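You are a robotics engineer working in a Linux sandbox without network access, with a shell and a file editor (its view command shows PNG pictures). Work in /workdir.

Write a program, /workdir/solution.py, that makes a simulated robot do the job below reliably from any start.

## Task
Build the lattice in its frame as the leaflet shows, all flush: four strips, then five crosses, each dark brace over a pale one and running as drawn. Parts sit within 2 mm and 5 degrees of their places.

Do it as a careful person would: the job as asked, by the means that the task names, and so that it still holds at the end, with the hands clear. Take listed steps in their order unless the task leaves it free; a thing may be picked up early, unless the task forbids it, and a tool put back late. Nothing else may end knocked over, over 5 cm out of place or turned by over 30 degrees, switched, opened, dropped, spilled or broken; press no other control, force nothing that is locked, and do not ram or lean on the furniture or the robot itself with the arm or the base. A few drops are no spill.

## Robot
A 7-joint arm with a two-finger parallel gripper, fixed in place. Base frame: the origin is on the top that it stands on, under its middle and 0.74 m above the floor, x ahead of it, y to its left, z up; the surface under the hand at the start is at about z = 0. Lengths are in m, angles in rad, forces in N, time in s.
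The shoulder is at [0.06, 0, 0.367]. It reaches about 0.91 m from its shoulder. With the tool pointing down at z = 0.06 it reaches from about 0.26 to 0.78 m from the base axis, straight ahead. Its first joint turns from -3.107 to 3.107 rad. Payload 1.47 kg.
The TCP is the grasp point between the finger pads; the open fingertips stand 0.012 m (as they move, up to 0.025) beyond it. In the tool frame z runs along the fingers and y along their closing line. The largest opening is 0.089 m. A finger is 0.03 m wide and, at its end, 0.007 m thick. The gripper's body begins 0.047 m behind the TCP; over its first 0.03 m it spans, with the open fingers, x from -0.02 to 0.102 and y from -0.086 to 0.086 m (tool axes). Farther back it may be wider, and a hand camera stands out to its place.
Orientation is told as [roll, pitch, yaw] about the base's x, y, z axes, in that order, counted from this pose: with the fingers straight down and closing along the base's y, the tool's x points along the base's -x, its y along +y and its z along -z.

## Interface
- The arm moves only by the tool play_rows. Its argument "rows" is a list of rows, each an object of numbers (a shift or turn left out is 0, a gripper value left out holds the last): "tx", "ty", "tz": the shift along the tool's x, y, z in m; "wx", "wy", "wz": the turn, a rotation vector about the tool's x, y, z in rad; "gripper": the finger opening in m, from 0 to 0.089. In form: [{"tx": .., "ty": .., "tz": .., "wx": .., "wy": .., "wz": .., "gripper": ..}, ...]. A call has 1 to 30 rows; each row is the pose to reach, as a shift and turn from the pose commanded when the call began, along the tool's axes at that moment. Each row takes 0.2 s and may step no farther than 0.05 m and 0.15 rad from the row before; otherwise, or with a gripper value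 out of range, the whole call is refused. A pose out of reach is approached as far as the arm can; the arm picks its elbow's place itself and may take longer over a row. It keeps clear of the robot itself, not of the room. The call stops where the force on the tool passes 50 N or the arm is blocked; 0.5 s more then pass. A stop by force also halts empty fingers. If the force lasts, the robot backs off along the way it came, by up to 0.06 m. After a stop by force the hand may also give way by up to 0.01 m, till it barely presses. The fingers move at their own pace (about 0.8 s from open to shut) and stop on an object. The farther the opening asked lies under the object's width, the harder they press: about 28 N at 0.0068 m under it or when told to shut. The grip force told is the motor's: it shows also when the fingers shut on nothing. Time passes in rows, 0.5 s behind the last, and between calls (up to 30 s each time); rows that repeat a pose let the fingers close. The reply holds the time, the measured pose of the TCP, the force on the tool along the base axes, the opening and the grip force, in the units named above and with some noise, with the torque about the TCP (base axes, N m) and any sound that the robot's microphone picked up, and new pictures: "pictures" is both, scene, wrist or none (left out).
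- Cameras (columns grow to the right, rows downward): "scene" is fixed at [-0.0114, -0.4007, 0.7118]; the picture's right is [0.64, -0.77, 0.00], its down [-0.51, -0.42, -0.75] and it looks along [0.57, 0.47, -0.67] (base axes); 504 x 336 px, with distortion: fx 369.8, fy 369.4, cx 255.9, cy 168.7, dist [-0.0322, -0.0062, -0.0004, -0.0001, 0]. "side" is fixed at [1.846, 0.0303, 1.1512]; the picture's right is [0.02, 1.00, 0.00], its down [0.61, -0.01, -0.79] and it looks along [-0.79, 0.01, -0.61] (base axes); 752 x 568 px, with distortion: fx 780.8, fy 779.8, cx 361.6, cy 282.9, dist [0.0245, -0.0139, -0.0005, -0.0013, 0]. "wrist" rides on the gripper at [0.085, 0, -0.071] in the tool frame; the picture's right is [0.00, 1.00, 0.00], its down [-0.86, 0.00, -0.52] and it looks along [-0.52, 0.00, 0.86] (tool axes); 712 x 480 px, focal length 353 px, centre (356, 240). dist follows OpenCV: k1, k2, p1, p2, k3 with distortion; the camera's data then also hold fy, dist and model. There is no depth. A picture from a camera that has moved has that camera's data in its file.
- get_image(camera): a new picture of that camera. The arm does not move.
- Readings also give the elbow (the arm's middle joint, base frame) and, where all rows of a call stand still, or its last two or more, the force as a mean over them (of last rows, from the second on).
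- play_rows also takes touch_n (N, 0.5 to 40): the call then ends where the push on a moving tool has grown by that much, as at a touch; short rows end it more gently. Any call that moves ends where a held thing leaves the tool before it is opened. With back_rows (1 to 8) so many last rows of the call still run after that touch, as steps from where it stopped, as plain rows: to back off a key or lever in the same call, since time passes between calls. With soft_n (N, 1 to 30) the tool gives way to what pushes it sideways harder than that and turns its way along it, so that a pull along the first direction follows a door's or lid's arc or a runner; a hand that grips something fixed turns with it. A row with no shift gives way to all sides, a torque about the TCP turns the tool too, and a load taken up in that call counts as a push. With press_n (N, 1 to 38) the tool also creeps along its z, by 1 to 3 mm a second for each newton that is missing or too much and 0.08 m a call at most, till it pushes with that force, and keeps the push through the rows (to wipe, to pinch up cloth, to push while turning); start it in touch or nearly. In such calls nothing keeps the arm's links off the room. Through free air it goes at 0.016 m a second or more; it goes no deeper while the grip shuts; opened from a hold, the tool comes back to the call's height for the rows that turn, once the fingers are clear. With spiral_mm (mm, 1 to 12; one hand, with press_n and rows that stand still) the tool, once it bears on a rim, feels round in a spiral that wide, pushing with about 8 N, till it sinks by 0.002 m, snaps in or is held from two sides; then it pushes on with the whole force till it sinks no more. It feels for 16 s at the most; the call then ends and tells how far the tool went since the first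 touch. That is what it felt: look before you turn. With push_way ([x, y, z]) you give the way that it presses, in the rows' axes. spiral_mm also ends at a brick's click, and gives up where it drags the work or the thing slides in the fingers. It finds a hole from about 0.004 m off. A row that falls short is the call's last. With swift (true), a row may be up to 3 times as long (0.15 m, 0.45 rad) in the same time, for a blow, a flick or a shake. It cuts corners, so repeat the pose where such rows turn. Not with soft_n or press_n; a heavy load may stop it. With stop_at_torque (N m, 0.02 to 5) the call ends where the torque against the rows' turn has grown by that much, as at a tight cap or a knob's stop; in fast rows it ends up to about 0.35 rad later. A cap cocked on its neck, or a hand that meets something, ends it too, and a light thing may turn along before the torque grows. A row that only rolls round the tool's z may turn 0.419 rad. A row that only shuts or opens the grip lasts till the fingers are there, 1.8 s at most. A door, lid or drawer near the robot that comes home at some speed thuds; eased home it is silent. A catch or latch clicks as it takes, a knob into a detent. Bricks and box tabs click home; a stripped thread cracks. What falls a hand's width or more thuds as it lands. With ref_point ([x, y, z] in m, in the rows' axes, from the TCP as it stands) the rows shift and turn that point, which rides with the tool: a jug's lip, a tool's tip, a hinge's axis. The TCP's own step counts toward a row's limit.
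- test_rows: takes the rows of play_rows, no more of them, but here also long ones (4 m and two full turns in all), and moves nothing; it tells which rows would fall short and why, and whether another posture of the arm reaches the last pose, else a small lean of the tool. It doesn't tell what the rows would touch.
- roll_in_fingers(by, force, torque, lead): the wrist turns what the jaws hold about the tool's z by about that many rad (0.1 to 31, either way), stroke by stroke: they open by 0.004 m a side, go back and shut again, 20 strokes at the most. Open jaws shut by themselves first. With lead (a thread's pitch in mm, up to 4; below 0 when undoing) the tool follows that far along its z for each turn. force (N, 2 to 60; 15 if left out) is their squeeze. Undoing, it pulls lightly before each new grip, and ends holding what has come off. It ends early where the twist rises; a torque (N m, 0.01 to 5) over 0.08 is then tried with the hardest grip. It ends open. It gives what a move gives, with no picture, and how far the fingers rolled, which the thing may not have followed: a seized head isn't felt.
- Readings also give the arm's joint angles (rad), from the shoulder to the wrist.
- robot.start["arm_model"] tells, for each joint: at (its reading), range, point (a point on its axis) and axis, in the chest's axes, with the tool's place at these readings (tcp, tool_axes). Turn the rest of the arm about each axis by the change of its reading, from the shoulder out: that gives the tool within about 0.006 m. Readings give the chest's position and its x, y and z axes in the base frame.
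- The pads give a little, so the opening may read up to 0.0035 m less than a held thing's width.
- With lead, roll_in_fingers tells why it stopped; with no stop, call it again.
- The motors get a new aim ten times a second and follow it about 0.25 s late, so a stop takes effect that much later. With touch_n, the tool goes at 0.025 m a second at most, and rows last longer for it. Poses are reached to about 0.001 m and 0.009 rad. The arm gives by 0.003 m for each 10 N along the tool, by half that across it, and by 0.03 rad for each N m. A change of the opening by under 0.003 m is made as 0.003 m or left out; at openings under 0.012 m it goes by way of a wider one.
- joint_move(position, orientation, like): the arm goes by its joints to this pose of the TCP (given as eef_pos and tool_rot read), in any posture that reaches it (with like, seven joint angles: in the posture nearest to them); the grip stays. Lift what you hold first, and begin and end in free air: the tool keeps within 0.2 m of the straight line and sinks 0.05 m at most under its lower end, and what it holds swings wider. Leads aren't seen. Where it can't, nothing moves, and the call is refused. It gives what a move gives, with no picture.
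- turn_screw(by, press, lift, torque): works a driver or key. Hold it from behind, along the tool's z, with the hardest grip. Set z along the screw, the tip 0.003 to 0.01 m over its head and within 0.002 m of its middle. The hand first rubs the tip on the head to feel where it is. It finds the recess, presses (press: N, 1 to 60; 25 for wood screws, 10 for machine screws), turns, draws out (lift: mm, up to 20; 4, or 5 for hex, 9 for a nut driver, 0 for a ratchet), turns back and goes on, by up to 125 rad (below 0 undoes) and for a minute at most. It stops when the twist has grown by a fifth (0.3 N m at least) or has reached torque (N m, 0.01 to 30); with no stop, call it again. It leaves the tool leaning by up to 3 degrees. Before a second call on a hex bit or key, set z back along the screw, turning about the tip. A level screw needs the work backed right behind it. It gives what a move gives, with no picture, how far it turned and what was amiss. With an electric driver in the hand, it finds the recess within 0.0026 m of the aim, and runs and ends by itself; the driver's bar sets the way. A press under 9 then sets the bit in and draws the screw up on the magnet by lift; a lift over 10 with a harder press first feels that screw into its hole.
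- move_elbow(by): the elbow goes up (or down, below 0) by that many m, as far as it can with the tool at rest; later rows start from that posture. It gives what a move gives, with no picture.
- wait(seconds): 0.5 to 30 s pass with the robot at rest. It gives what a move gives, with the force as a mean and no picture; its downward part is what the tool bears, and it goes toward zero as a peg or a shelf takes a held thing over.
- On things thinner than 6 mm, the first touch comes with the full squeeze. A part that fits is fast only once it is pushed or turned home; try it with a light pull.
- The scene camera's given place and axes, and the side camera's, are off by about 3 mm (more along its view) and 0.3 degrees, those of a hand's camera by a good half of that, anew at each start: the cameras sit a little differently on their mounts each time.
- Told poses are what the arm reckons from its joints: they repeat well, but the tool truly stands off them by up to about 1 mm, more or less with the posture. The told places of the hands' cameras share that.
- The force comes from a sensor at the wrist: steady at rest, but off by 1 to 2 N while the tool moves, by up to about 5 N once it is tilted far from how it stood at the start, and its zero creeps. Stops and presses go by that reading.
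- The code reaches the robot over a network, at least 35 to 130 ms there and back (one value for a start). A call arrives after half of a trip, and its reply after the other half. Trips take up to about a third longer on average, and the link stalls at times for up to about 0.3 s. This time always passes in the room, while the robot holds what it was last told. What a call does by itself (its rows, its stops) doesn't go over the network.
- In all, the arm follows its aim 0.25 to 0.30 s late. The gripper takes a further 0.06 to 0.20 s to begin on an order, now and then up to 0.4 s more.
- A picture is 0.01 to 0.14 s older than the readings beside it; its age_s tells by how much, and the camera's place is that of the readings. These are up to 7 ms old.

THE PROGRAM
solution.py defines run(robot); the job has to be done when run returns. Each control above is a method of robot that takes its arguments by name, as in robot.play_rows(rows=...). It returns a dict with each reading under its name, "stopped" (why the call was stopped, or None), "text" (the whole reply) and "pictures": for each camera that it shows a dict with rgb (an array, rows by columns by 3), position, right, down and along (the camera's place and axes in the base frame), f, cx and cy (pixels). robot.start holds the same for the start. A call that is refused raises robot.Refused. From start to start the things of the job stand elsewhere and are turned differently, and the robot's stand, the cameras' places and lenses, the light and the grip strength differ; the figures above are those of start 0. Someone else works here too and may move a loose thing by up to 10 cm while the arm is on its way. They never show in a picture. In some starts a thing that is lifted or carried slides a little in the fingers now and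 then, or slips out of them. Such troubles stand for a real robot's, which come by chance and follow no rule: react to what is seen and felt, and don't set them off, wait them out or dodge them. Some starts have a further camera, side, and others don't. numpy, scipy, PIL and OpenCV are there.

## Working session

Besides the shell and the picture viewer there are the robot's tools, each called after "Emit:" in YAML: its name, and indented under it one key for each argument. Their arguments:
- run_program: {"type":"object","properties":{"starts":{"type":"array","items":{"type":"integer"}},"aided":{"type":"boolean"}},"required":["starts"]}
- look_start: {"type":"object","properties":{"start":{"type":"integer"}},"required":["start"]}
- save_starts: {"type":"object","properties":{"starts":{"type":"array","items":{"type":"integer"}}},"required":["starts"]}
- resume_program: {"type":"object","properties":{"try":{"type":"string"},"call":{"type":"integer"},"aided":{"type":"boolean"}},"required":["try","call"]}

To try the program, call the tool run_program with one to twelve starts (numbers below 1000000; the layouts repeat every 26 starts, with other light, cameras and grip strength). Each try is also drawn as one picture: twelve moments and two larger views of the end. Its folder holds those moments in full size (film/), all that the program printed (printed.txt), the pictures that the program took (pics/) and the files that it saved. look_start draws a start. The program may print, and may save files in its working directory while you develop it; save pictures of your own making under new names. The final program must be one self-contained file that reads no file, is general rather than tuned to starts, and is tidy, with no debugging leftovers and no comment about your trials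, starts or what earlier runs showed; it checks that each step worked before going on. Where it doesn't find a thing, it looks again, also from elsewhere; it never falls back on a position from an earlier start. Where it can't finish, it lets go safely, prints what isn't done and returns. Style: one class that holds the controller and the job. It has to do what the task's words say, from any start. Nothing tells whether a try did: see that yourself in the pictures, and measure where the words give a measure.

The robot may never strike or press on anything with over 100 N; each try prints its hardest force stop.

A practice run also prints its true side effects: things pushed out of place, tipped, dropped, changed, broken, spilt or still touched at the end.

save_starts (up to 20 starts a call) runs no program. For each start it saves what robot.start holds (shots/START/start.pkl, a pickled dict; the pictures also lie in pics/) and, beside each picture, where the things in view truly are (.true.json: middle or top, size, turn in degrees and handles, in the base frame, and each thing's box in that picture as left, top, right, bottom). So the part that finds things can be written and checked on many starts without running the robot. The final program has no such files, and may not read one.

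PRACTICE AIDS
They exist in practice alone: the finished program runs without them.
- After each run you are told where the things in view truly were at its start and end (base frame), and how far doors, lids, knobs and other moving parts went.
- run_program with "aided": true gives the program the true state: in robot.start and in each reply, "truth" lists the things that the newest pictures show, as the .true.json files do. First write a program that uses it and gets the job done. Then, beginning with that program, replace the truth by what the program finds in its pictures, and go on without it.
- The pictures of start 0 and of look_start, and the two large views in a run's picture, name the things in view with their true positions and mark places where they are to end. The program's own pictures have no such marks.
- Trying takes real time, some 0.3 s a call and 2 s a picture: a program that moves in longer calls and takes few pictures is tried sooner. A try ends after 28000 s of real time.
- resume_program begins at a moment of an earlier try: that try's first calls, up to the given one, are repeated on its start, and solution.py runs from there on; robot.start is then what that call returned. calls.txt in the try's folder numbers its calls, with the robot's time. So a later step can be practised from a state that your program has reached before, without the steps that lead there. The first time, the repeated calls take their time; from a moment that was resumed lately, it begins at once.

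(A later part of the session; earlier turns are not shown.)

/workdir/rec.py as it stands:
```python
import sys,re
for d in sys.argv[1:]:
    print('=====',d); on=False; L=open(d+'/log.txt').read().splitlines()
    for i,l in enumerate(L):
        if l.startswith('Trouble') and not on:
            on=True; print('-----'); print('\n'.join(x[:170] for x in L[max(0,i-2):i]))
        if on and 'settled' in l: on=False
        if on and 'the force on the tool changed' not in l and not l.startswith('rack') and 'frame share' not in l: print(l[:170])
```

Emit:
run_program:
  starts: [2,9,10,13]
  aided: true

```text
start 2: the program ran to its end; ended at 2390 s after 1085 calls; force stops 0; side effects: none; picture: runs/023_start2/film.png
truly, at the start (base frame, m): long lattice strip middle [0.369, -0.126, 0.018], turned 122.0 degrees; long lattice strip middle [0.34, -0.144, 0.018], turned 122.0 degrees; short lattice strip middle [0.311, -0.162, 0.018], turned 122.0 degrees; short lattice strip middle [0.282, -0.179, 0.018], turned 122.0 degrees; pale brace middle [0.679, 0.134, 0.018], turned 128.0 degrees; pale brace middle [0.706, 0.155, 0.018], turned 128.0 degrees; pale brace middle [0.733, 0.176, 0.018], turned 128.0 degrees; pale brace middle [0.76, 0.197, 0.018], turned 128.0 degrees; pale brace middle [0.786, 0.218, 0.018], turned 128.0 degrees; dark brace middle [0.611, 0.22, 0.018], turned 128.0 degrees; dark brace middle [0.638, 0.241, 0.018], turned 128.0 degrees; dark brace middle [0.665, 0.262, 0.018], turned 128.0 degrees; dark brace middle [0.692, 0.283, 0.018], turned 128.0 degrees; dark brace middle [0.718, 0.304, 0.018], turned 128.0 degrees; strip rack middle [0.326, -0.153, 0.007], turned 32.0 degrees
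truly, at the end (base frame, m): long lattice strip middle [0.47, 0.124, 0.022], turned -135.0 degrees; long lattice strip middle [0.513, 0.081, 0.022], turned -135.0 degrees; short lattice strip middle [0.513, 0.124, 0.022], turned 135.0 degrees; short lattice strip middle [0.47, 0.081, 0.022], turned 135.0 degrees; pale brace middle [0.492, 0.015, 0.022], turned -90.0 degrees; pale brace middle [0.404, 0.102, 0.022], turned -180.0 degrees; pale brace middle [0.492, 0.102, 0.022], turned 0.0 degrees; pale brace middle [0.579, 0.102, 0.022], turned -180.0 degrees; pale brace middle [0.492, 0.19, 0.022], turned 90.0 degrees; dark brace middle [0.492, 0.015, 0.022], turned -179.0 degrees; dark brace middle [0.404, 0.102, 0.022], turned -91.0 degrees; dark brace middle [0.492, 0.103, 0.022], turned -90.0 degrees; dark brace middle [0.579, 0.103, 0.022], turned 90.0 degrees; dark brace middle [0.585, -0.027, 0.003], turned -130.0 degrees; brace rack middle [0.7, 0.219, 0.007], turned 38.0 degrees; leaflet middle [0.3, 0.317, 0.133], turned 49.0 degrees
Trouble with a short strip: practice drop.
Trouble with a pale brace: practice drop.
Trouble with a dark brace: practice drop.
Trouble with a dark brace: practice drop.
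Trouble with a dark brace: practice drop.
Done 13

start 9: the program ran to its end; ended at 1006 s after 590 calls; force stops 0; side effects: none; picture: runs/023_start9/film.png
truly, at the start (base frame, m): long lattice strip middle [0.633, -0.157, 0.018], turned -155.0 degrees; long lattice strip middle [0.648, -0.188, 0.018], turned -155.0 degrees; short lattice strip middle [0.662, -0.219, 0.018], turned -155.0 degrees; short lattice strip middle [0.676, -0.25, 0.018], turned -155.0 degrees; pale brace middle [0.388, 0.208, 0.018], turned -128.0 degrees; pale brace middle [0.361, 0.229, 0.018], turned -128.0 degrees; pale brace middle [0.334, 0.25, 0.018], turned -128.0 degrees; pale brace middle [0.308, 0.271, 0.018], turned -128.0 degrees; pale brace middle [0.281, 0.292, 0.018], turned -128.0 degrees; dark brace middle [0.321, 0.121, 0.018], turned -128.0 degrees; dark brace middle [0.294, 0.142, 0.018], turned -128.0 degrees; dark brace middle [0.267, 0.163, 0.018], turned -128.0 degrees; dark brace middle [0.24, 0.184, 0.018], turned -128.0 degrees; dark brace middle [0.213, 0.205, 0.018], turned -128.0 degrees; leaflet middle [0.36, -0.247, 0.133], turned 132.0 degrees; brace rack middle [0.301, 0.207, 0.007], turned 142.0 degrees
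truly, at the end (base frame, m): long lattice strip middle [0.477, 0.01, 0.022], turned 135.0 degrees; long lattice strip middle [0.52, 0.054, 0.022], turned 135.0 degrees; short lattice strip middle [0.477, 0.054, 0.022], turned -135.0 degrees; short lattice strip middle [0.521, 0.01, 0.022], turned -135.0 degrees; pale brace middle [0.586, 0.032, 0.022], turned -180.0 degrees; pale brace middle [0.499, -0.056, 0.022], turned 90.0 degrees; pale brace middle [0.498, 0.032, 0.022], turned -90.0 degrees; pale brace middle [0.499, 0.119, 0.022], turned -90.0 degrees; pale brace middle [0.411, 0.032, 0.022], turned -180.0 degrees; dark brace middle [0.586, 0.032, 0.022], turned -90.0 degrees; dark brace middle [0.499, -0.056, 0.022], turned -180.0 degrees; dark brace middle [0.498, 0.032, 0.022], turned -180.0 degrees; dark brace middle [0.569, 0.21, 0.003], turned -39.0 degrees; dark brace middle [0.213, 0.205, 0.018], turned -128.0 degrees; strip rack middle [0.655, -0.204, 0.007], turned 115.0 degrees; leaflet middle [0.36, -0.247, 0.133], turned 132.0 degrees
ark brace: the arm was stopped on its way.
Trouble with a dark brace: the arm was stopped on its way.
Trouble with a dark brace: the arm was stopped on its way.
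Trouble with a dark brace: the arm was stopped on its way.
Trouble with a dark brace: the arm was stopped on its way.
Trouble with a dark brace: the arm was stopped on its way.
Trouble with a dark brace: the arm was stopped on its way.
Trouble with a dark brace: the arm was stopped on its way.
Trouble with a dark brace: the arm was stopped on its way.
Trouble with a dark brace: the arm was stopped on its way.
Trouble with a dark brace: the arm was stopped on its way.
Trouble with a dark brace: the arm was stopped on its way.
Done 12

start 10: the program ran to its end; ended at 327 s after 157 calls; force stops 0; side effects: none; picture: runs/023_start10/film.png
truly, at the start (base frame, m): long lattice strip middle [0.402, -0.058, 0.018], turned 159.0 degrees; long lattice strip middle [0.39, -0.09, 0.018], turned 159.0 degrees; short lattice strip middle [0.378, -0.122, 0.018], turned 159.0 degrees; short lattice strip middle [0.366, -0.154, 0.018], turned 159.0 degrees; pale brace middle [0.697, 0.181, 0.018], turned 135.0 degrees; pale brace middle [0.721, 0.205, 0.018], turned 135.0 degrees; pale brace middle [0.746, 0.229, 0.018], turned 135.0 degrees; pale brace middle [0.77, 0.253, 0.018], turned 135.0 degrees; pale brace middle [0.794, 0.276, 0.018], turned 135.0 degrees; dark brace middle [0.62, 0.259, 0.018], turned 135.0 degrees; dark brace middle [0.644, 0.283, 0.018], turned 135.0 degrees; dark brace middle [0.669, 0.307, 0.018], turned 135.0 degrees; dark brace middle [0.693, 0.331, 0.018], turned 135.0 degrees; dark brace middle [0.717, 0.355, 0.018], turned 135.0 degrees; strip rack middle [0.384, -0.106, 0.007], turned 69.0 degrees; leaflet middle [0.291, 0.284, 0.133], turned 44.0 degrees
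truly, at the end (base frame, m): long lattice strip middle [0.677, 0.004, 0.006], turned 102.0 degrees; long lattice strip middle [0.39, -0.09, 0.018], turned 159.0 degrees; short lattice strip middle [0.378, -0.122, 0.018], turned 159.0 degrees; short lattice strip middle [0.366, -0.154, 0.018], turned 159.0 degrees; pale brace middle [0.697, 0.181, 0.018], turned 135.0 degrees; pale brace middle [0.721, 0.205, 0.018], turned 135.0 degrees; pale brace middle [0.746, 0.229, 0.018], turned 135.0 degrees; pale brace middle [0.77, 0.253, 0.018], turned 135.0 degrees; pale brace middle [0.794, 0.276, 0.018], turned 135.0 degrees; dark brace middle [0.62, 0.259, 0.018], turned 135.0 degrees; dark brace middle [0.644, 0.283, 0.018], turned 135.0 degrees; dark brace middle [0.669, 0.307, 0.018], turned 135.0 degrees; dark brace middle [0.693, 0.331, 0.018], turned 135.0 degrees; dark brace middle [0.717, 0.355, 0.018], turned 135.0 degrees; leaflet middle [0.291, 0.284, 0.133], turned 44.0 degrees; strip rack middle [0.384, -0.106, 0.007], turned 69.0 degrees
long strip: the arm was stopped on its way.
Trouble with a long strip: the arm was stopped on its way.
Trouble with a long strip: the arm was stopped on its way.
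Trouble with a long strip: the arm was stopped on its way.
Trouble with a long strip: the arm was stopped on its way.
Trouble with a long strip: the arm was stopped on its way.
Trouble with a long strip: the arm was stopped on its way.
Trouble with a long strip: the arm was stopped on its way.
Trouble with a long strip: the arm was stopped on its way.
Trouble with a long strip: the arm was stopped on its way.
Trouble with a long strip: the arm was stopped on its way.
Trouble with a long strip: the arm was stopped on its way.
Done 0

start 13: the program ran to its end; ended at 1923 s after 984 calls; force stops 0; side effects: none; picture: runs/023_start13/film.png
truly, at the start (base frame, m): long lattice strip middle [0.316, 0.014, 0.018], turned 132.0 degrees; long lattice strip middle [0.291, -0.009, 0.018], turned 132.0 degrees; short lattice strip middle [0.265, -0.032, 0.018], turned 132.0 degrees; short lattice strip middle [0.24, -0.055, 0.018], turned 132.0 degrees; pale brace middle [0.699, 0.121, 0.018], turned 134.0 degrees; pale brace middle [0.724, 0.144, 0.018], turned 134.0 degrees; pale brace middle [0.749, 0.168, 0.018], turned 134.0 degrees; pale brace middle [0.773, 0.191, 0.018], turned 134.0 degrees; pale brace middle [0.798, 0.214, 0.018], turned 134.0 degrees; dark brace middle [0.624, 0.201, 0.018], turned 134.0 degrees; dark brace middle [0.648, 0.224, 0.018], turned 134.0 degrees; dark brace middle [0.673, 0.247, 0.018], turned 134.0 degrees; dark brace middle [0.698, 0.271, 0.018], turned 134.0 degrees; dark brace middle [0.722, 0.294, 0.018], turned 134.0 degrees; leaflet middle [0.337, 0.387, 0.133], turned 44.0 degrees
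truly, at the end (base frame, m): long lattice strip middle [0.47, 0.124, 0.022], turned -135.0 degrees; long lattice strip middle [0.513, 0.081, 0.022], turned -135.0 degrees; short lattice strip middle [0.513, 0.124, 0.022], turned 135.0 degrees; short lattice strip middle [0.469, 0.08, 0.022], turned 135.0 degrees; pale brace middle [0.491, 0.015, 0.022], turned -90.0 degrees; pale brace middle [0.403, 0.102, 0.022], turned 179.0 degrees; pale brace middle [0.491, 0.103, 0.022], turned 180.0 degrees; pale brace middle [0.579, 0.103, 0.022], turned 180.0 degrees; pale brace middle [0.491, 0.19, 0.022], turned 90.0 degrees; dark brace middle [0.491, 0.015, 0.022], turned -180.0 degrees; dark brace middle [0.404, 0.103, 0.022], turned -90.0 degrees; dark brace middle [0.491, 0.103, 0.022], turned -90.0 degrees; dark brace middle [0.579, 0.103, 0.022], turned 90.0 degrees; dark brace middle [0.722, 0.295, 0.018], turned 134.0 degrees; brace rack middle [0.711, 0.208, 0.007], turned 44.0 degrees; strip rack middle [0.278, -0.021, 0.007], turned 42.0 degrees
 a dark brace: it is wedged in.
Trouble with a dark brace: it is wedged in.
Trouble with a dark brace: it is wedged in.
Trouble with a dark brace: it is wedged in.
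Trouble with a dark brace: it is wedged in.
Trouble with a dark brace: it is wedged in.
Trouble with a dark brace: it is wedged in.
Trouble with a dark brace: it is wedged in.
Trouble with a dark brace: it is wedged in.
Trouble with a dark brace: it is wedged in.
Trouble with a dark brace: it is wedged in.
Trouble with a dark brace: it is wedged in.
Trouble with a dark brace: it is wedged in.
Trouble with a dark brace: it is wedged in.
Trouble with a dark brace: it is wedged in.
Trouble with a dark brace: it is wedged in.
Done 12
```

```bash
cd /workdir; python3 rec.py runs/023_start10 | head -50; python3 rec.py runs/023_start9 | head -120
```

```text
===== runs/023_start10
-----
[30 66s] grip 0.006 27.0 err [ 0.2  -0.24 -0.01  2.   -2.   -0.32]
[32 70s] PRACTICE DROP row 4 of 12
Trouble with a long strip: practice drop.
[42 91s]    truly [417.  -2.  29.] 179.0 103 [0.0, 0.057]
   stray long [418.06  -2.58  27.58] [-97.8   13.87 179.24] scores [30.47 30.48 29.25 29.23] share 0.99 before -26.10
[50 105s]    truly [417.  -2.  29.] 179.0 103 [0.0, 0.057]
   stray long [418.62  -2.25  27.4 ] [ 92.45 -13.8   -0.69] scores [33.26 33.25 32.17 32.12] share 1.00 before -26.29
[50 105s] ANYHOW [ 39.84  19.71 -10.84] lean 0 opening 30.2 bite 8.6
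[53 118s]    width 20.7 short by 1.5
[55 122s] SET DOWN ease 1.00 leans tool 35
[58 132s]    short by 10.1
[64 146s]    foot at 19.4
[69 155s] stop None [-0.3 -0.1 -0.1] [610.9  23.  199.6] ['out of reach, approached as far as the arm can']
[75 166s]    truly [631.  47.   3.] 45.0 90 [0.0, 0.006]
   stray long [631.95  46.49   1.9 ] [-90.48   0.13  44.98] scores [31.45 31.48 30.19 30.25] share 1.00 before -21.65
[75 166s] ANYHOW [ 87.45 -22.36 -10.19] lean 0 opening 30.1 bite 4.2
[78 177s]    width 20.1 short by 1.3
[80 181s] SET DOWN ease -0.03 leans tool 30
[81 183s] stop None [ 0.1 -0.2 -0.3] [708.8  91.8  99.6] ['out of reach, approached as far as the arm can']
Trouble with a long strip: the arm was stopped on its way.
[82 186s] SET DOWN ease -0.03 leans tool 30
[83 187s] stop None [-0.2 -0.1 -0.4] [709.4  91.8 124.3] ['out of reach, approached as far as the arm can']
Trouble with a long strip: the arm was stopped on its way.
[84 190s] SET DOWN ease -0.03 leans tool 30
[85 192s] stop None [ 0.  -0.2 -0.5] [707.8  91.3 147.4] ['out of reach, approached as far as the arm can']
Trouble with a long strip: the arm was stopped on its way.
[86 194s] SET DOWN ease -0.03 leans tool 30
[87 196s] stop None [-0.2 -0.5 -0.3] [707.1  91.3 172.2] ['out of reach, approached as far as the arm can']
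Trouble with a long strip: the arm was stopped on its way.
[88 199s] SET DOWN ease -0.03 leans tool 30
[89 200s] stop None [-0.2  0.  -0.8] [705.6  91.2 196.8] ['out of reach, approached as far as the arm can']
Trouble with a long strip: the arm was stopped on its way.
[90 202s] stop None [-0.3 -0.1 -0.4] [702.9  91.4 215.7] ['out of reach, approached as far as the arm can']
[90 202s] SET DOWN ease -0.03 leans tool 30
[91 203s] stop None [ 0.  -0.2 -0.9] [702.6  90.3 196. ] ['out of reach, approached as far as the arm can']
Trouble with a long strip: the arm was stopped on its way.
[92 206s] stop None [ 0.  -0.2 -0.2] [700.4  89.9 215.7] ['out of reach, approached as far as the arm can']
[92 206s] SET DOWN ease -0.03 leans tool 30
[93 206s] stop None [-0.1 -0.6 -0.3] [701.3  89.2 197.2] ['out of reach, approached as far as the arm can']
Trouble with a long strip: the arm was stopped on its way.
[94 209s] stop None [-0.3 -0.5 -0.6] [697.8  89.  215.1] ['out of reach, approached as far as the arm can']
[94 209s] SET DOWN ease -0.03 leans tool 30
[95 210s] stop None [-0.1 -0.3 -0.1] [699.1  89.  197.4] ['out of reach, approached as far as the arm can']
Trouble with a long strip: the arm was stopped on its way.
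[96 212s] stop None [ 0.1 -0.4 -0.4] [696.3  88.3 214.3] ['out of reach, approached as far as the arm can']
[96 212s] SET DOWN ease -0.03 leans tool 30
[97 213s] stop None [-0.1 -0.4 -0.8] [696.5  88.1 194.2] ['out of reach, approached as far as the arm can']
Trouble with a long strip: the arm was stopped on its way.
===== runs/023_start9
-----
[114 216s] grip 0.006 27.2 err [ 0.02 -0.07 -0.6  -0.    2.    3.92]
[116 220s] PRACTICE DROP row 2 of 12
Trouble with a short strip: practice drop.
[126 239s]    truly [ 644. -200.   24.] -151.0 0 [0.014, 0.034]
   stray short [ 643.62 -199.57   24.2 ] [ 0.07 -0.23 28.76] scores [15.9  15.54 15.53 15.89] share 0.99 before -10.20
[134 253s]    truly [ 644. -200.   24.] -151.0 0 [0.014, 0.034]
   stray short [ 643.87 -199.1    24.1 ] [ 0.77  0.05 28.73] scores [15.53 15.51 15.1  15.08] share 0.99 before -10.00
[134 253s]    standing share 1.00 [ 643.88 -199.27   33.71] ends -0.1
[134 253s] GRASP short faces lean 0 q7 -0.8 margin 0.082
[136 258s] part short score 1.16 share 1.00 fit [ 0.2  -0.06  0.2  -0.5 ] grow 0.20
[139 263s] grip 0.006 27.1 err [ 0.07  0.67  0.32  1.   -0.   -1.77]
[141 266s] stop stopped in row 4: the held thing left the tool; the commande [-0.3  0.3  0.3] [ 653.4 -194.8   99.9] []
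Trouble with a short strip: it slipped out of the fingers.
[150 284s]    truly [ 645. -201.   24.] -151.0 0 [0.014, 0.034]
   stray short [ 644.28 -199.82   24.45] [ 1.14 -0.17 28.68] scores [15.74 15.73 15.34 15.34] share 0.99 before -10.67
[150 284s]    standing share 1.00 [ 644.67 -199.91   33.93] ends -0.0
[150 284s] GRASP short faces lean 0 q7 -0.8 margin 0.081
[153 292s] part short score 1.08 share 1.00 fit [-0.1   0.18  0.18 -0.43] grow 0.17
[156 298s] grip 0.006 27.2 err [-0.01 -0.04  0.21 -2.   -2.    0.94]
[160 304s]    TRUE [ 0.59 -0.86 -0.2 ] 0 [0.087, 0.107]
[160 304s] held share 0.97 [ 0.04 -0.   -0.02 -0.    0.69 -2.73] grow 0.14 w 0.006
-----
[186 351s] grip 0.006 27.5 err [-0.22  0.28 -0.49  3.   -2.   -0.14]
[188 354s] PRACTICE DROP row 1 of 11
Trouble with a pale brace: practice drop.
[198 375s]    truly [416. 180.  10.] -132.0 0 [0.0, 0.02]
   stray pale [414.15 180.78  10.82] [ 0.16  0.09 47.77] scores [18.55 18.54 18.07 18.04] share 0.99 before -19.09
[206 388s]    truly [416. 180.  10.] -132.0 0 [0.0, 0.02]
   stray pale [413.85 180.26  10.07] [ 0.28 -0.59 47.83] scores [17.17 17.17 16.84 16.81] share 0.99 before -19.03
[206 388s]    standing share 0.97 [414.38 180.47  19.99] ends 0.1
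[206 388s] GRASP pale faces lean 0 q7 -0.4 margin 0.165
[208 393s] part pale score 1.14 share 1.00 fit [-0.03  0.06 -0.03  0.39] grow 0.18
[211 399s] grip 0.006 27.7 err [ 0.77  0.2  -0.63  0.   -3.    2.05]
[215 405s]    TRUE [ 1.97 -0.97  0.14] 0 [0.087, 0.107]
[215 405s] held share 0.89 [-0.07 -0.21 -0.07  0.    2.49 -0.16] grow 0.21 w 0.006
-----
[369 677s]    [ 2.05 -3.  ] [ 1.21 -0.11 -3.38] [0.03 2.7 ] F [-0.03  0.15  0.02]
[370 678s]    [ 3.05 -3.  ] [ 2.51 -0.   -3.48] [0.2 2.6] F [-0.1   0.24 -0.02]
Trouble with a dark brace: its end does not meet the wall.
[372 682s] SET DOWN ease 1.00  tool 0
[374 689s]    short by 0.3
[384 706s]    truly [563. 186.  10.] 135.0 0 [0.0, 0.02]
   stray dark [562.25 187.06  10.46] [  0.15   0.11 134.91] scores [15.13 15.12 14.26 14.27] share 0.93 before -18.97
[384 706s]    standing share 1.00 [562.01 187.2   19.7 ] ends 0.1
[384 706s] GRASP dark faces lean 0 q7 1.1 margin 0.131
[387 714s] part dark score 1.24 share 1.00 fit [-0.09  0.33 -0.01 -0.94] grow 0.06
[390 720s] grip 0.006 26.8 err [ 0.15 -0.23  0.29  2.   -4.    0.04]
[394 726s]    TRUE [ 0.15 -0.48 -0.79] 0 [0.086, 0.106]
[394 726s] held share 0.57 [ 0.05  0.1  -0.3   0.   -2.51 -0.8 ] grow -0.13 w 0.006
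-----
[446 814s] stop None [-0.1  0.3 -0.6] [240.7 188.1 100.2] ['out of reach, approached as far as the arm can']
[446 814s] PRACTICE DROP row 3 of 11
Trouble with a dark brace: practice drop.
[456 835s]    truly [361. 157.  17.] -150.0 90 [0.014, 0.02]
   stray dark [359.99 157.03  14.61] [-90.5   -1.23  30.08] scores [29.89 29.85 27.84 27.84] share 0.96 before -21.62
[456 835s] ANYHOW [ 26.88 -17.86 -14.95] lean 15 opening 31.0 bite 5.3
[460 848s]    width 20.4 short by 1.7
[462 852s] SET DOWN ease 1.00  tool 47
[465 859s]    short by 39.5
[472 870s] stop None [-0.4  0.4 -0.1] [546.8 197.5 200.1] ['out of reach, approached as far as the arm can']
[475 875s] stop None [-0.4  0.1  0. ] [577.3 167.5 199.7] ['out of reach, approached as far as the arm can']
[476 876s] stop None [-0.2  0.3 -0.3] [570.8 161.  199.3] ['out of reach, approached as far as the arm can']
Trouble with a dark brace: the arm was stopped on its way.
[478 880s] stop None [-0.3  0.3 -0.2] [569.  159.9 223.9] ['out of reach, approached as far as the arm can']
[479 881s] stop None [-0.3  0.3 -0.3] [569.  159.9 223.9] ['out of reach, approached as far as the arm can']
Trouble with a dark brace: the arm was stopped on its way.
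[480 883s] stop None [-0.2  0.1 -0.2] [567.4 158.8 243.2] ['out of reach, approached as far as the arm can']
[481 884s] stop None [-0.2  0.2 -0.4] [567.4 158.6 243.1] ['out of reach, approached as far as the arm can']
[482 885s] stop None [ 0.1  0.4 -0.2] [566.8 157.9 242.1] ['out of reach, approached as far as the arm can']
Trouble with a dark brace: the arm was stopped on its way.
[483 887s] stop None [-0.1  0.2  0. ] [564.9 156.4 258.4] ['out of reach, approached as far as the arm can']
[484 888s] stop None [-0.3  0.1 -0.1] [564.9 156.4 258.3] ['out of reach, approached as far as the arm can']
[485 889s] stop None [-0.2  0.5 -0.3] [563.3 155.8 257.2] ['out of reach, approached as far as the arm can']
Trouble with a dark brace: the arm was stopped on its way.
[486 891s] stop None [-0.1  0.1 -0.1] [561.8 154.6 272.8] ['out of reach, approached as far as the arm can']
[487 892s] stop None [-0.2  0.2  0. ] [561.8 154.6 272.7] ['out of reach, approached as far as the arm can']
[488 893s] stop None [-0.3  0.4 -0.2] [561.  153.1 271.9] ['out of reach, approached as far as the arm can']
Trouble with a dark brace: the arm was stopped on its way.
[489 895s] stop None [0.  0.3 0. ] [559.  152.  284.9] ['out of reach, approached as far as the arm can']
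[490 896s] stop None [-0.3  0.4 -0.1] [559.  152.  284.7] ['out of reach, approached as far as the arm can']
[491 896s] stop None [-0.1  0.2  0.1] [558.7 150.7 283.6] ['out of reach, approached as far as the arm can']
Trouble with a dark brace: the arm was stopped on its way.
[492 898s] stop None [-0.4  0.  -0.1] [557.1 149.6 297. ] ['out of reach, approached as far as the arm can']
[493 899s] stop None [-0.2  0.3 -0.1] [557.1 149.5 296.8] ['out of reach, approached as far as the arm can']
[494 900s] stop None [-0.3  0.4 -0.2] [556.1 149.1 295.8] ['out of reach, approached as far as the arm can']
Trouble with a dark brace: the arm was stopped on its way.
[495 902s] stop None [-0.2  0.4 -0.1] [554.4 148.2 305.6] ['out of reach, approached as far as the arm can']
[496 902s] stop None [-0.2  0.4 -0.2] [554.5 148.2 305.6] ['out of reach, approached as far as the arm can']
[497 904s] stop None [-0.3  0.2  0. ] [553.5 147.  304.4] ['out of reach, approached as far as the arm can']
Trouble with a dark brace: the arm was stopped on its way.
[498 905s] stop None [-0.2  0.3 -0.3] [552.4 146.  314.3] ['out of reach, approached as far as the arm can']
[499 906s] stop None [-0.5  0.4 -0.3] [552.4 146.  314.2] ['out of reach, approached as far as the arm can']
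[500 907s] stop None [-0.6  0.4 -0.1] [551.4 145.2 312.7] ['out of reach, approached as far as the arm can']
Trouble with a dark brace: the arm was stopped on its way.
[501 909s] stop None [-0.2  0.5 -0.1] [549.7 144.3 323.1] ['out of reach, approached as far as the arm can']
[502 910s] stop None [-0.2  0.5 -0.3] [549.7 144.2 322.9] ['out of reach, approached as far as the arm can']
[503 910s] stop None [-0.3  0.2  0. ] [549.  143.1 320.9] ['out of reach, approached as far as the arm can']
Trouble with a dark brace: the arm was stopped on its way.
[504 912s] stop None [-0.1  0.  -0.2] [547.3 141.6 331.1] ['out of reach, approached as far as the arm can']
[505 913s] stop None [-0.1  0.3 -0.1] [547.3 141.6 330.9] ['out of reach, approached as far as the arm can']
[506 914s] stop None [ 0.   0.2 -0.1] [546.6 141.4 328.8] ['out of reach, approached as far as the arm can']
Trouble with a dark brace: the arm was stopped on its way.
[507 916s] stop None [-0.3  0.  -0.2] [545.1 139.6 339.7] ['out of reach, approached as far as the arm can']
[508 916s] stop None [-0.5  0.3 -0.2] [545.  139.7 339.4] ['out of reach, approached as far as the arm can']
[509 917s] stop None [-0.5  0.2  0. ] [543.7 139.5 337.4] ['out of reach, approached as far as the arm can']
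Trouble with a dark brace: the arm was stopped on its way.
[510 919s] stop None [-0.1  0.  -0.2] [542.5 137.5 347.1] ['out of reach, approached as far as the arm can']
[511 920s] stop None [-0.2  0.4  0. ] [542.5 137.5 347. ] ['out of reach, approached as far as the arm can']
[512 921s] stop None [-0.4  0.  -0.1] [542.5 137.6 344.6] ['out of reach, approached as far as the arm can']
Trouble with a dark brace: the arm was stopped on its way.
[513 922s] stop None [-0.3  0.2 -0.2] [541.3 136.5 352.4] ['out of reach, approached as far as the arm can']
[514 923s] stop None [-0.2  0.1 -0.3] [541.3 136.5 352.2] ['out of reach, approached as far as the arm can']
[515 924s] stop None [-0.1  0.1 -0.1] [540.5 135.5 350. ] ['out of reach, approached as far as the arm can']
Trouble with a dark brace: the arm was stopped on its way.
[516 925s] stop None [0.  0.1 0.2] [539.5 134.4 357.9] ['out of reach, approached as far as the arm can']
[517 926s] stop None [-0.3  0.2  0.1] [539.3 134.5 357.2] ['out of reach, approached as far as the arm can']
[518 927s] stop None [-0.1  0.2  0.1] [538.6 133.3 355.2] ['out of reach, approached as far as the arm can']
Trouble with a dark brace: the arm was stopped on its way.
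```

```bash
cd /workdir; sed -i "s/and 'frame share' not in l/and 'frame share' not in l and '] stop None' not in l and 'TRUE' not in l and '] grip' not in l/" rec.py; python3 rec.py runs/023_start2 | cut -c1-140 | head -150;  grep -B12 "does not meet" runs/023_start9/log.txt | cut -c1-140 | head -7
```

```text
===== runs/023_start2
-----
[87 169s] stop None [-0.1 -0.2 -0.7] [ 317.8 -170.5   99.9] ['out of reach, approached as far as the arm can']
[87 169s] PRACTICE DROP row 12 of 14
Trouble with a short strip: practice drop.
[97 190s]    truly [532. 132.  35.] 134.0 90 [0.032, 0.038]
   stray short [531.95 131.62  34.03] [ 90.49   0.39 133.86] scores [29.52 29.53 28.68 28.68] share 1.00 before -37.71
[97 190s] ANYHOW [ -0.13  18.27 -10.15] lean 0 opening 30.1 bite 8.0
[101 205s]    width 20.0 short by -0.3
[103 208s] SET DOWN ease 1.00 leans tool 30
[106 217s]    short by 2.3
[112 233s]    foot at 5.1
[123 252s]    truly [542. -33.  10.] -135.0 0 [0.0, 0.02]
   stray short [541.31 -33.36  10.62] [-1.78 -0.09 45.1 ] scores [14.93 14.93 14.64 14.64] share 0.99 before -11.20
[123 252s]    standing share 1.00 [541.99 -32.76  20.  ] ends 0.1
[123 252s] ANYHOW [ 0.04 -3.8  15.71] lean 0 opening 15.6 bite 8.1
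[126 263s]    width 6.0 short by 0.9
[128 266s] SET DOWN ease 1.00  tool 2
[130 272s]    short by 1.5
[140 290s]    truly [562. -53.  10.] -135.0 0 [0.0, 0.02]
   stray short [562.42 -52.92  10.8 ] [-0.28 -0.06 45.2 ] scores [18.17 18.19 18.55 18.57] share 1.00 before -16.20
[140 290s]    standing share 1.00 [562.34 -52.95  19.93] ends 0.0
[140 290s] GRASP short faces lean 0 q7 -0.9 margin 0.157
[144 299s] part short score 1.30 share 1.00 fit [ 0.42  0.16  0.19 -0.29] grow 0.20
[151 312s] held share 0.94 [ 0.51  0.4  -0.    0.    0.22 -1.25] grow 0.18 w 0.006
-----
[261 512s] grip 0.006 24.3 err [ 0.24  0.13 -0.08  2.   -2.    1.67]
[263 516s] PRACTICE DROP row 0 of 21
Trouble with a pale brace: practice drop.
[273 535s]    truly [733. 176.  18.] 128.0 0 [0.008, 0.028]
   stray pale [733.44 175.57  18.85] [ -0.82   0.25 128.31] scores [14.02 14.36 14.35 13.98] share 0.99 before -0.48
[273 535s]    standing share 0.94 [733.27 175.61  27.51] ends -0.1
[273 535s] GRASP pale faces lean 0 q7 -2.0 margin 0.010
[276 545s] part pale score 1.09 share 1.00 fit [ 0.1  -0.03  0.14 -0.66] grow 0.15
[284 560s] held share 0.77 [ 0.18  0.09 -0.28 -0.   -1.11  0.86] grow 0.19 w 0.006
-----
[376 728s] grip 0.006 24.7 err [-0.26 -0.34  0.49  2.   -2.    2.  ]
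[378 732s] PRACTICE DROP row 3 of 23
Trouble with a dark brace: practice drop.
[388 751s]    truly [606. 223.  24.] 148.0 0 [0.014, 0.034]
   stray dark [605.75 222.94  24.35] [  0.79  -0.1  148.17] scores [12.26 12.26 11.26 11.33] share 0.87 before -8.50
[388 751s]    standing share 0.95 [606.27 222.76  33.79] ends -0.1
[388 751s] GRASP dark faces lean 0 q7 0.9 margin 0.115
[391 760s] part dark score 0.88 share 0.95 fit [-0.13 -0.35 -0.07  0.02] grow 0.17
[398 774s] held share 0.57 [-0.83 -0.03  0.03  0.    0.16  0.14] grow 0.03 w 0.006
-----
[418 810s] grip 0.006 24.3 err [-0.51 -0.09 -0.13  4.   -0.01 -2.79]
[420 813s] PRACTICE DROP row 0 of 23
Trouble with a dark brace: practice drop.
[430 832s]    truly [666. 262.  18.] 128.0 0 [0.008, 0.028]
   stray dark [666.31 261.92  17.81] [  1.18   1.13 127.54] scores [9.46 8.79 8.86 9.36] share 0.85 before -0.75
[430 832s]    standing share 1.00 [666.08 262.06  27.65] ends -0.0
[430 832s] GRASP dark faces lean 0 q7 1.3 margin 0.044
[433 841s] part dark score 1.28 share 0.82 fit [-0.11 -0.05 -0.1   0.55] grow 0.85
[441 856s] held share 0.64 [-1.27  0.02  0.24  0.    1.23  0.03] grow -0.01 w 0.006
-----
[486 934s] grip 0.0768 24.8 err [ 0.11  0.4  -0.7   0.37  1.92 -2.53]
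[488 938s] PRACTICE DROP row 3 of 11
Trouble with a dark brace: practice drop.
[498 957s]    truly [645. 292.  17.] 151.0 90 [0.014, 0.02]
   stray dark [645.36 292.07  14.64] [ 81.41  -1.33 152.02] scores [29.95 29.98 27.53 27.46] share 0.95 before -18.33
[506 970s]    truly [645. 292.  17.] 151.0 90 [0.014, 0.02]
   stray dark [645.01 291.66  15.77] [ 75.38   0.38 151.2 ] scores [31.35 31.35 28.51 28.5 ] share 0.97 before -18.95
[506 970s] ANYHOW [26.38 18.36 -7.12] lean 15 opening 29.1 bite 8.0
[510 984s] DRAG [-10.26  -6.22   0.  ] merit 1.04
[522 1007s]    truly [637. 287.  17.] 152.0 90 [0.014, 0.02]
   stray dark [637.44 286.66  15.55] [ 74.76   0.12 151.86] scores [31.24 31.24 27.94 27.95] share 0.98 before -17.81
[522 1007s] ANYHOW [33.87 16.07 -5.62] lean 24 opening 30.9 bite 10.1
[526 1022s]    width 20.0 short by -0.2
[528 1025s] SET DOWN ease 1.00 leans tool 28
[531 1034s]    short by 10.8
[536 1047s]    foot at 19.1
[548 1067s]    truly [543. -41.   3.] -135.0 90 [0.0, 0.006]
   stray dark [543.44 -41.61   0.15] [-90.82   0.36  45.91] scores [27.76 27.75 26.38 26.49] share 0.99 before -17.89
[548 1067s] DRAG [92.32 26.31  0.  ] merit 0.23
[561 1100s]    truly [612. -23.   3.] -135.0 90 [0.0, 0.006]
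   stray dark [612.6  -22.97   0.16] [-90.47  -0.24  45.89] scores [31.91 31.88 30.02 30.05] share 0.98 before -28.14
[561 1100s] DRAG [-66.82 -68.92   0.  ] merit 0.22
[575 1135s]    truly [563. -78.   3.] -135.0 90 [0.0, 0.006]
   stray dark [563.25 -78.28   0.22] [-90.54  -0.19  45.92] scores [32.08 32.07 30.21 30.18] share 0.98 before -21.81
[575 1135s] DRAG [66.78 68.96  0.  ] merit 0.25
[590 1171s]    truly [615. -26.   3.] -135.0 90 [0.0, 0.006]
   stray dark [615.66 -26.1    0.27] [-91.13  -0.1   45.59] scores [32.11 30.23 30.19 31.97] share 0.99 before -28.17
[590 1171s] DRAG [-67.18 -68.58   0.  ] merit 0.23
[605 1208s]    truly [564. -82.   3.] -135.0 90 [0.0, 0.006]
   stray dark [565.31 -82.39   0.21] [-91.1   -0.38  46.  ] scores [32.04 30.18 30.07 31.99] share 0.98 before -21.47
[605 1208s] DRAG [66.69 69.06  0.  ] merit 0.27
[620 1245s]    truly [611. -37.   3.] -135.0 90 [0.0, 0.006]
   stray dark [611.57 -36.98   0.2 ] [-90.13   0.34  45.44] scores [32.29 32.29 30.32 30.36] share 0.99 before -28.11
[620 1245s] DRAG [21.11 81.3   0.  ] merit 0.21
[634 1280s]    truly [540. -88.   3.] -133.0 90 [0.0, 0.006]
   stray dark [540.99 -90.02  -0.81] [-90.55   0.88  47.3 ] scores [18.08 17.41 17.36 18.08] share 0.98 before -18.35
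[642 1294s]    truly [540. -88.   3.] -133.0 90 [0.0, 0.006]
   stray dark [540.89 -88.82  -0.  ] [-90.91  -1.39  47.47] scores [32.45 30.47 30.48 32.22] share 0.99 before -18.54
[642 1294s] DRAG [91.57 28.81  0.  ] merit 0.23
[655 1326s]    truly [610. -66.   3.] -133.0 90 [0.0, 0.006]
   stray dark [611.13 -66.13   0.38] [-90.16  -0.26  47.44] scores [30.42 32.31 32.25 30.34] share 0.98 before -26.31
[655 1326s] DRAG [64.93 70.71  0.  ] merit 0.25
[669 1362s]    truly [663. -11.   3.] -133.0 90 [0.0, 0.006]
   stray dark [663.22 -11.48   0.27] [-90.96  -0.23  47.37] scores [31.91 31.94 29.92 29.97] share 0.98 before -27.81
[669 1362s] DRAG [-91.62 -28.65   0.  ] merit 0.25
[683 1397s]    truly [593. -34.   3.] -132.0 90 [0.0, 0.006]
   stray dark [593.71 -34.24   0.07] [-91.41  -0.2   48.35] scores [32.17 32.18 30.28 30.2 ] share 0.99 before -28.15
[683 1397s] DRAG [63.8  71.73  0.  ] merit 0.24
[698 1433s]    truly [642.  21.   3.] -132.0 90 [0.0, 0.006]
   stray dark [642.45  20.54   0.22] [-90.48   0.17  48.26] scores [31.89 31.89 29.89 29.87] share 0.98 before -28.17
[698 1433s] DRAG [-63.91 -71.64   0.  ] merit 0.23
[712 1469s]    truly [599. -34.   3.] -132.0 90 [0.0, 0.006]
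   stray dark [599.64 -33.91   0.11] [-91.28  -1.22  48.41] scores [31.82 31.98 29.99 30.16] share 0.98 before -27.98
[712 1469s] DRAG [63.73 71.8   0.  ] merit 0.22
[726 1504s]    truly [652.  24.   3.] -132.0 90 [0.0, 0.006]
   stray dark [652.75  23.08   0.  ] [-91.67   0.33  48.46] scores [31.79 29.95 29.88 31.78] share 0.98 before -27.90
[726 1504s] DRAG [-63.66 -71.86   0.  ] merit 0.23
[740 1540s]    truly [607. -32.   3.] -132.0 90 [0.0, 0.006]
   stray dark [607.19 -32.65   0.05] [-91.11  -1.14  48.86] scores [32.22 30.41 30.36 32.11] share 0.99 before -27.94
[740 1540s] DRAG [55.26 63.27  0.  ] merit 0.22
[755 1576s]    truly [652.  17.   3.] -133.0 90 [0.0, 0.006]
   stray dark [653.06  16.89   0.26] [-93.16   1.15  48.34] scores [31.66 29.83 29.71 31.64] share 0.98 before -27.99
[755 1576s] DRAG [-63.82 -71.72   0.  ] merit 0.25
[769 1612s]    truly [605. -40.   3.] -132.0 90 [0.0, 0.006]
   stray dark [606.17 -40.39   0.17] [-91.39  -0.88  48.32] scores [32.15 32.13 30.22 30.12] share 0.98 before -28.01
[769 1612s] DRAG [63.84 71.7   0.  ] merit 0.24
[784 1648s]    truly [654.  12.   3.] -133.0 90 [0.0, 0.006]
   stray dark [655.    11.27   0.19] [-91.28  -0.4   47.61] scores [31.73 31.73 29.79 29.76] share 0.98 before -28.03
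[784 1648s] DRAG [-80.06 -25.42   0.  ] merit 0.22
[798 1683s]    truly [586. -10.   3.] -133.0 90 [0.0, 0.006]
   stray dark [586.84 -10.31   0.45] [-92.42  -0.27  47.61] scores [32.57 32.54 30.63 30.57] share 0.99 before -28.32
[798 1683s] DRAG [64.72 70.91  0.  ] merit 0.23
[813 1719s]    truly [639.  47.   3.] -133.0 90 [0.0, 0.006]
   stray dark [639.33  47.     0.49] [-91.35  -0.25  47.84] scores [32.16 30.39 30.31 32.13] share 0.99 before -26.87
[813 1719s] DRAG [-64.43 -71.16   0.  ] merit 0.23
[827 1754s]    truly [590. -10.   3.] -133.0 90 [0.0, 0.006]
   stray dark [590.84 -10.74   0.22] [-91.96  -1.08  47.67] scores [32.4  32.38 30.43 30.38] share 0.98 before -28.27
[827 1754s] DRAG [-64.64 -70.97   0.  ] merit 0.24
[843 1792s]    truly [544. -65.   3.] -133.0 90 [0.0, 0.006]
   stray dark [544.89 -65.34   0.33] [-89.85  -0.29  47.72] scores [31.99 32.01 29.99 30.04] share 0.98 before -22.17
[843 1792s] DRAG [91.44 29.22  0.  ] merit 0.24
[858 1828s]    truly [599. -45.   3.] -132.0 90 [0.0, 0.006]
   stray dark [599.16 -45.38   0.47] [-92.05  -0.18  48.58] scores [32.34 30.46 30.41 32.27] share 0.99 before -28.10
[858 1828s] DRAG [-79.62 -26.76   0.  ] merit 0.23
[873 1863s]    truly [539. -66.   3.] -132.0 90 [0.0, 0.006]
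   stray dark [539.9  -66.84   0.46] [-91.88  -0.17  49.19] scores [32.02 31.8  30.08 29.95] share 0.98 before -21.60
[873 1863s] DRAG [54.9  63.58  0.  ] merit 0.25
[889 1900s]    truly [589. -10.   3.] -131.0 90 [0.0, 0.006]
   stray dark [589.21 -10.11   0.87] [-90.9    0.46  49.22] scores [32.2  30.42 30.35 32.12] share 0.98 before -28.64
[889 1900s] DRAG [62.7  72.69  0.  ] merit 0.24
[903 1935s]    truly [640.  50.   3.] -132.0 90 [0.0, 0.006]
   stray dark [640.46  49.78   0.8 ] [-89.14  -0.15  49.35] scores [31.78 30.07 30.07 31.61] share 0.99 before -26.00
[903 1935s] DRAG [-17.73 -94.35   0.  ] merit 0.23
[917 1971s]    truly [629. -27.   3.] -131.0 90 [0.0, 0.006]
[352 649s] GRASP dark faces lean 0 q7 -0.4 margin 0.042
[354 652s] part dark score 0.85 share 0.84 fit [ 5.1   0.19  0.04 -5.77] grow 0.82
[357 658s] grip 0.006 27.0 err [ 0.34  0.22 -0.36 -2.   -0.    0.55]
[361 664s] frame share 0.94 [-0.13 -0.16 -0.23  0.88 -1.6  -0.05]
[361 664s]    TRUE [-3.82 -1.14 -0.06] 0 [0.087, 0.107]
[361 664s] held share 0.39 [ 0.17 -0.42 -0.04  0.    0.31 -0.49] grow 0.06 w 0.006
[365 671s]    settled 2 [-0.11  0.03] [ 0.06 -0.23  0.03]
```

```bash
cd /workdir; python3 rec.py runs/023_start13 | cut -c1-140 | head -75
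```

```text
===== runs/023_start13
-----
[62 127s] stop None [ 0.  -0.3 -0.4] [301.9 -20.9 100. ] ['out of reach, approached as far as the arm can']
[62 127s] PRACTICE DROP row 3 of 16
Trouble with a long strip: practice drop.
[75 151s]    truly [350.  22.   3.] 131.0 90 [0.0, 0.006]
   stray long [349.87  20.93   2.65] [ 89.48   0.39 131.19] scores [34.51 34.49 33.81 33.8 ] share 1.00 before -25.70
[75 151s] ANYHOW [-87.64  20.82  -9.81] lean 0 opening 30.1 bite 5.7
[80 167s]    width 20.0 short by 1.3
[82 171s] SET DOWN ease 1.00 leans tool 29
[85 180s]    short by 4.4
[91 194s]    foot at 19.4
[102 214s]    truly [546. -38.   3.] -135.0 90 [0.0, 0.006]
   stray long [546.97 -38.77   2.45] [-91.27  -0.29  44.94] scores [31.91 31.91 30.63 30.64] share 1.00 before -20.38
[102 214s] ANYHOW [-87.39 -22.06 -10.49] lean 0 opening 30.1 bite 4.3
[105 225s]    width 20.0 short by 1.1
[107 229s] SET DOWN ease 1.00 leans tool 31
[109 236s]    short by -0.9
[115 252s]    foot at 5.4
[125 271s]    truly [541. -33.  10.] -135.0 0 [0.0, 0.02]
   stray long [541.84 -33.75  11.42] [-1.99  0.   44.97] scores [15.18 15.18 15.12 15.12] share 0.99 before -10.96
[125 271s]    standing share 0.96 [541.64 -33.98  19.87] ends 0.1
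[125 271s] ANYHOW [-0.   -3.88 15.19] lean 0 opening 15.7 bite 8.9
[128 282s]    width 6.1 short by 0.6
[130 286s] SET DOWN ease 1.00  tool 2
[132 291s]    short by 1.9
[142 309s]    truly [562. -53.  10.] -135.0 0 [0.0, 0.02]
   stray long [562.59 -53.63  10.72] [-1.2  -0.05 44.88] scores [18.74 18.75 18.48 18.47] share 1.00 before -16.27
[142 309s]    standing share 0.96 [562.57 -53.68  19.72] ends -0.0
[142 309s] GRASP long faces lean 0 q7 -0.9 margin 0.158
[145 317s] part long score 1.30 share 0.96 fit [-0.14  0.11  0.16  0.01] grow 0.33
[152 329s] held share 0.93 [ 0.1  -0.13 -0.03  0.    1.05  0.01] grow 0.26 w 0.0061
-----
[176 377s] grip 0.0061 27.1 err [-0.34  0.25 -0.2  -1.56  2.08  2.17]
[178 380s] PRACTICE DROP row 3 of 12
Trouble with a short strip: practice drop.
[188 401s]    truly [351.  28.   3.] 127.0 90 [0.0, 0.006]
   stray short [351.87  27.12   2.74] [ 93.89   0.15 127.01] scores [34.49 34.5  33.29 33.27] share 1.00 before -26.86
[188 401s] ANYHOW [-82.55  21.05 -11.43] lean 0 opening 30.4 bite 4.8
[192 415s]    width 20.0 short by 1.2
[194 420s] SET DOWN ease 1.00 leans tool 34
[197 429s]    short by 4.9
[203 443s]    foot at 19.2
[214 462s]    truly [547. -38.   3.] -135.0 90 [0.0, 0.006]
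   stray short [547.52 -38.34   3.13] [-88.9    0.14  45.04] scores [31.31 31.32 30.38 30.41] share 1.00 before -19.73
[214 462s] ANYHOW [-93.3  -24.08  -9.54] lean 24 opening 30.1 bite 4.6
[217 474s] DRAG [-8.48 -8.49  0.  ] merit 0.95
[230 499s]    truly [540. -46.   3.] -135.0 90 [0.0, 0.006]
   stray short [540.66 -46.18   2.55] [-94.66   0.15  45.02] scores [32.06 32.06 31.1  31.11] share 1.00 before -20.30
[230 499s] ANYHOW [-82.56 -21.21 -11.73] lean 0 opening 30.4 bite 4.5
[234 514s]    width 20.0 short by 1.3
[236 518s] SET DOWN ease 1.00 leans tool 35
[238 524s]    short by 0.4
[244 540s]    foot at 5.2
[255 559s]    truly [541. -33.  10.] -135.0 0 [0.0, 0.02]
   stray short [541.96 -34.02  11.58] [-2.09  0.22 45.  ] scores [15.43 15.41 15.14 15.11] share 0.99 before -11.46
[255 559s]    standing share 1.00 [541.53 -34.31  20.13] ends 0.1
[255 559s] ANYHOW [-0.1  -3.92 15.03] lean 0 opening 15.7 bite 9.1
[258 570s]    width 6.1 short by 0.6
[260 574s] SET DOWN ease 1.00  tool 2
[262 579s]    short by 1.9
[272 598s]    truly [561. -53.  10.] -135.0 0 [0.0, 0.02]
   stray short [561.39 -54.39  11.05] [-1.04 -0.08 45.07] scores [18.73 18.33 18.31 18.71] share 1.00 before -16.33
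[272 598s]    standing share 1.00 [561.56 -54.19  20.15] ends 0.1
[272 598s] GRASP short faces lean 0 q7 -0.9 margin 0.157
[276 607s] part short score 1.30 share 1.00 fit [-0.13  0.19 -0.11  0.47] grow 0.29
[283 621s] held share 0.96 [ 0.92  0.01  0.05  0.   -0.82 -1.34] grow 0.22 w 0.0061
-----
[338 724s] grip 0.0061 27.2 err [ 0.11 -0.25 -0.66 -2.   -0.    0.3 ]
[340 727s] PRACTICE DROP row 0 of 22
Trouble with a pale brace: practice drop.
[351 748s]    truly [699. 121.  18.] 134.0 0 [0.008, 0.028]
   stray pale [699.67 120.24  18.63] [ -1.41   0.96 133.64] scores [15.36 15.34 15.04 14.99] share 0.99 before -0.31
[351 748s]    standing share 0.96 [699.5  120.27  27.63] ends -0.1
[351 748s] GRASP pale faces lean 0 q7 1.0 margin 0.053
```

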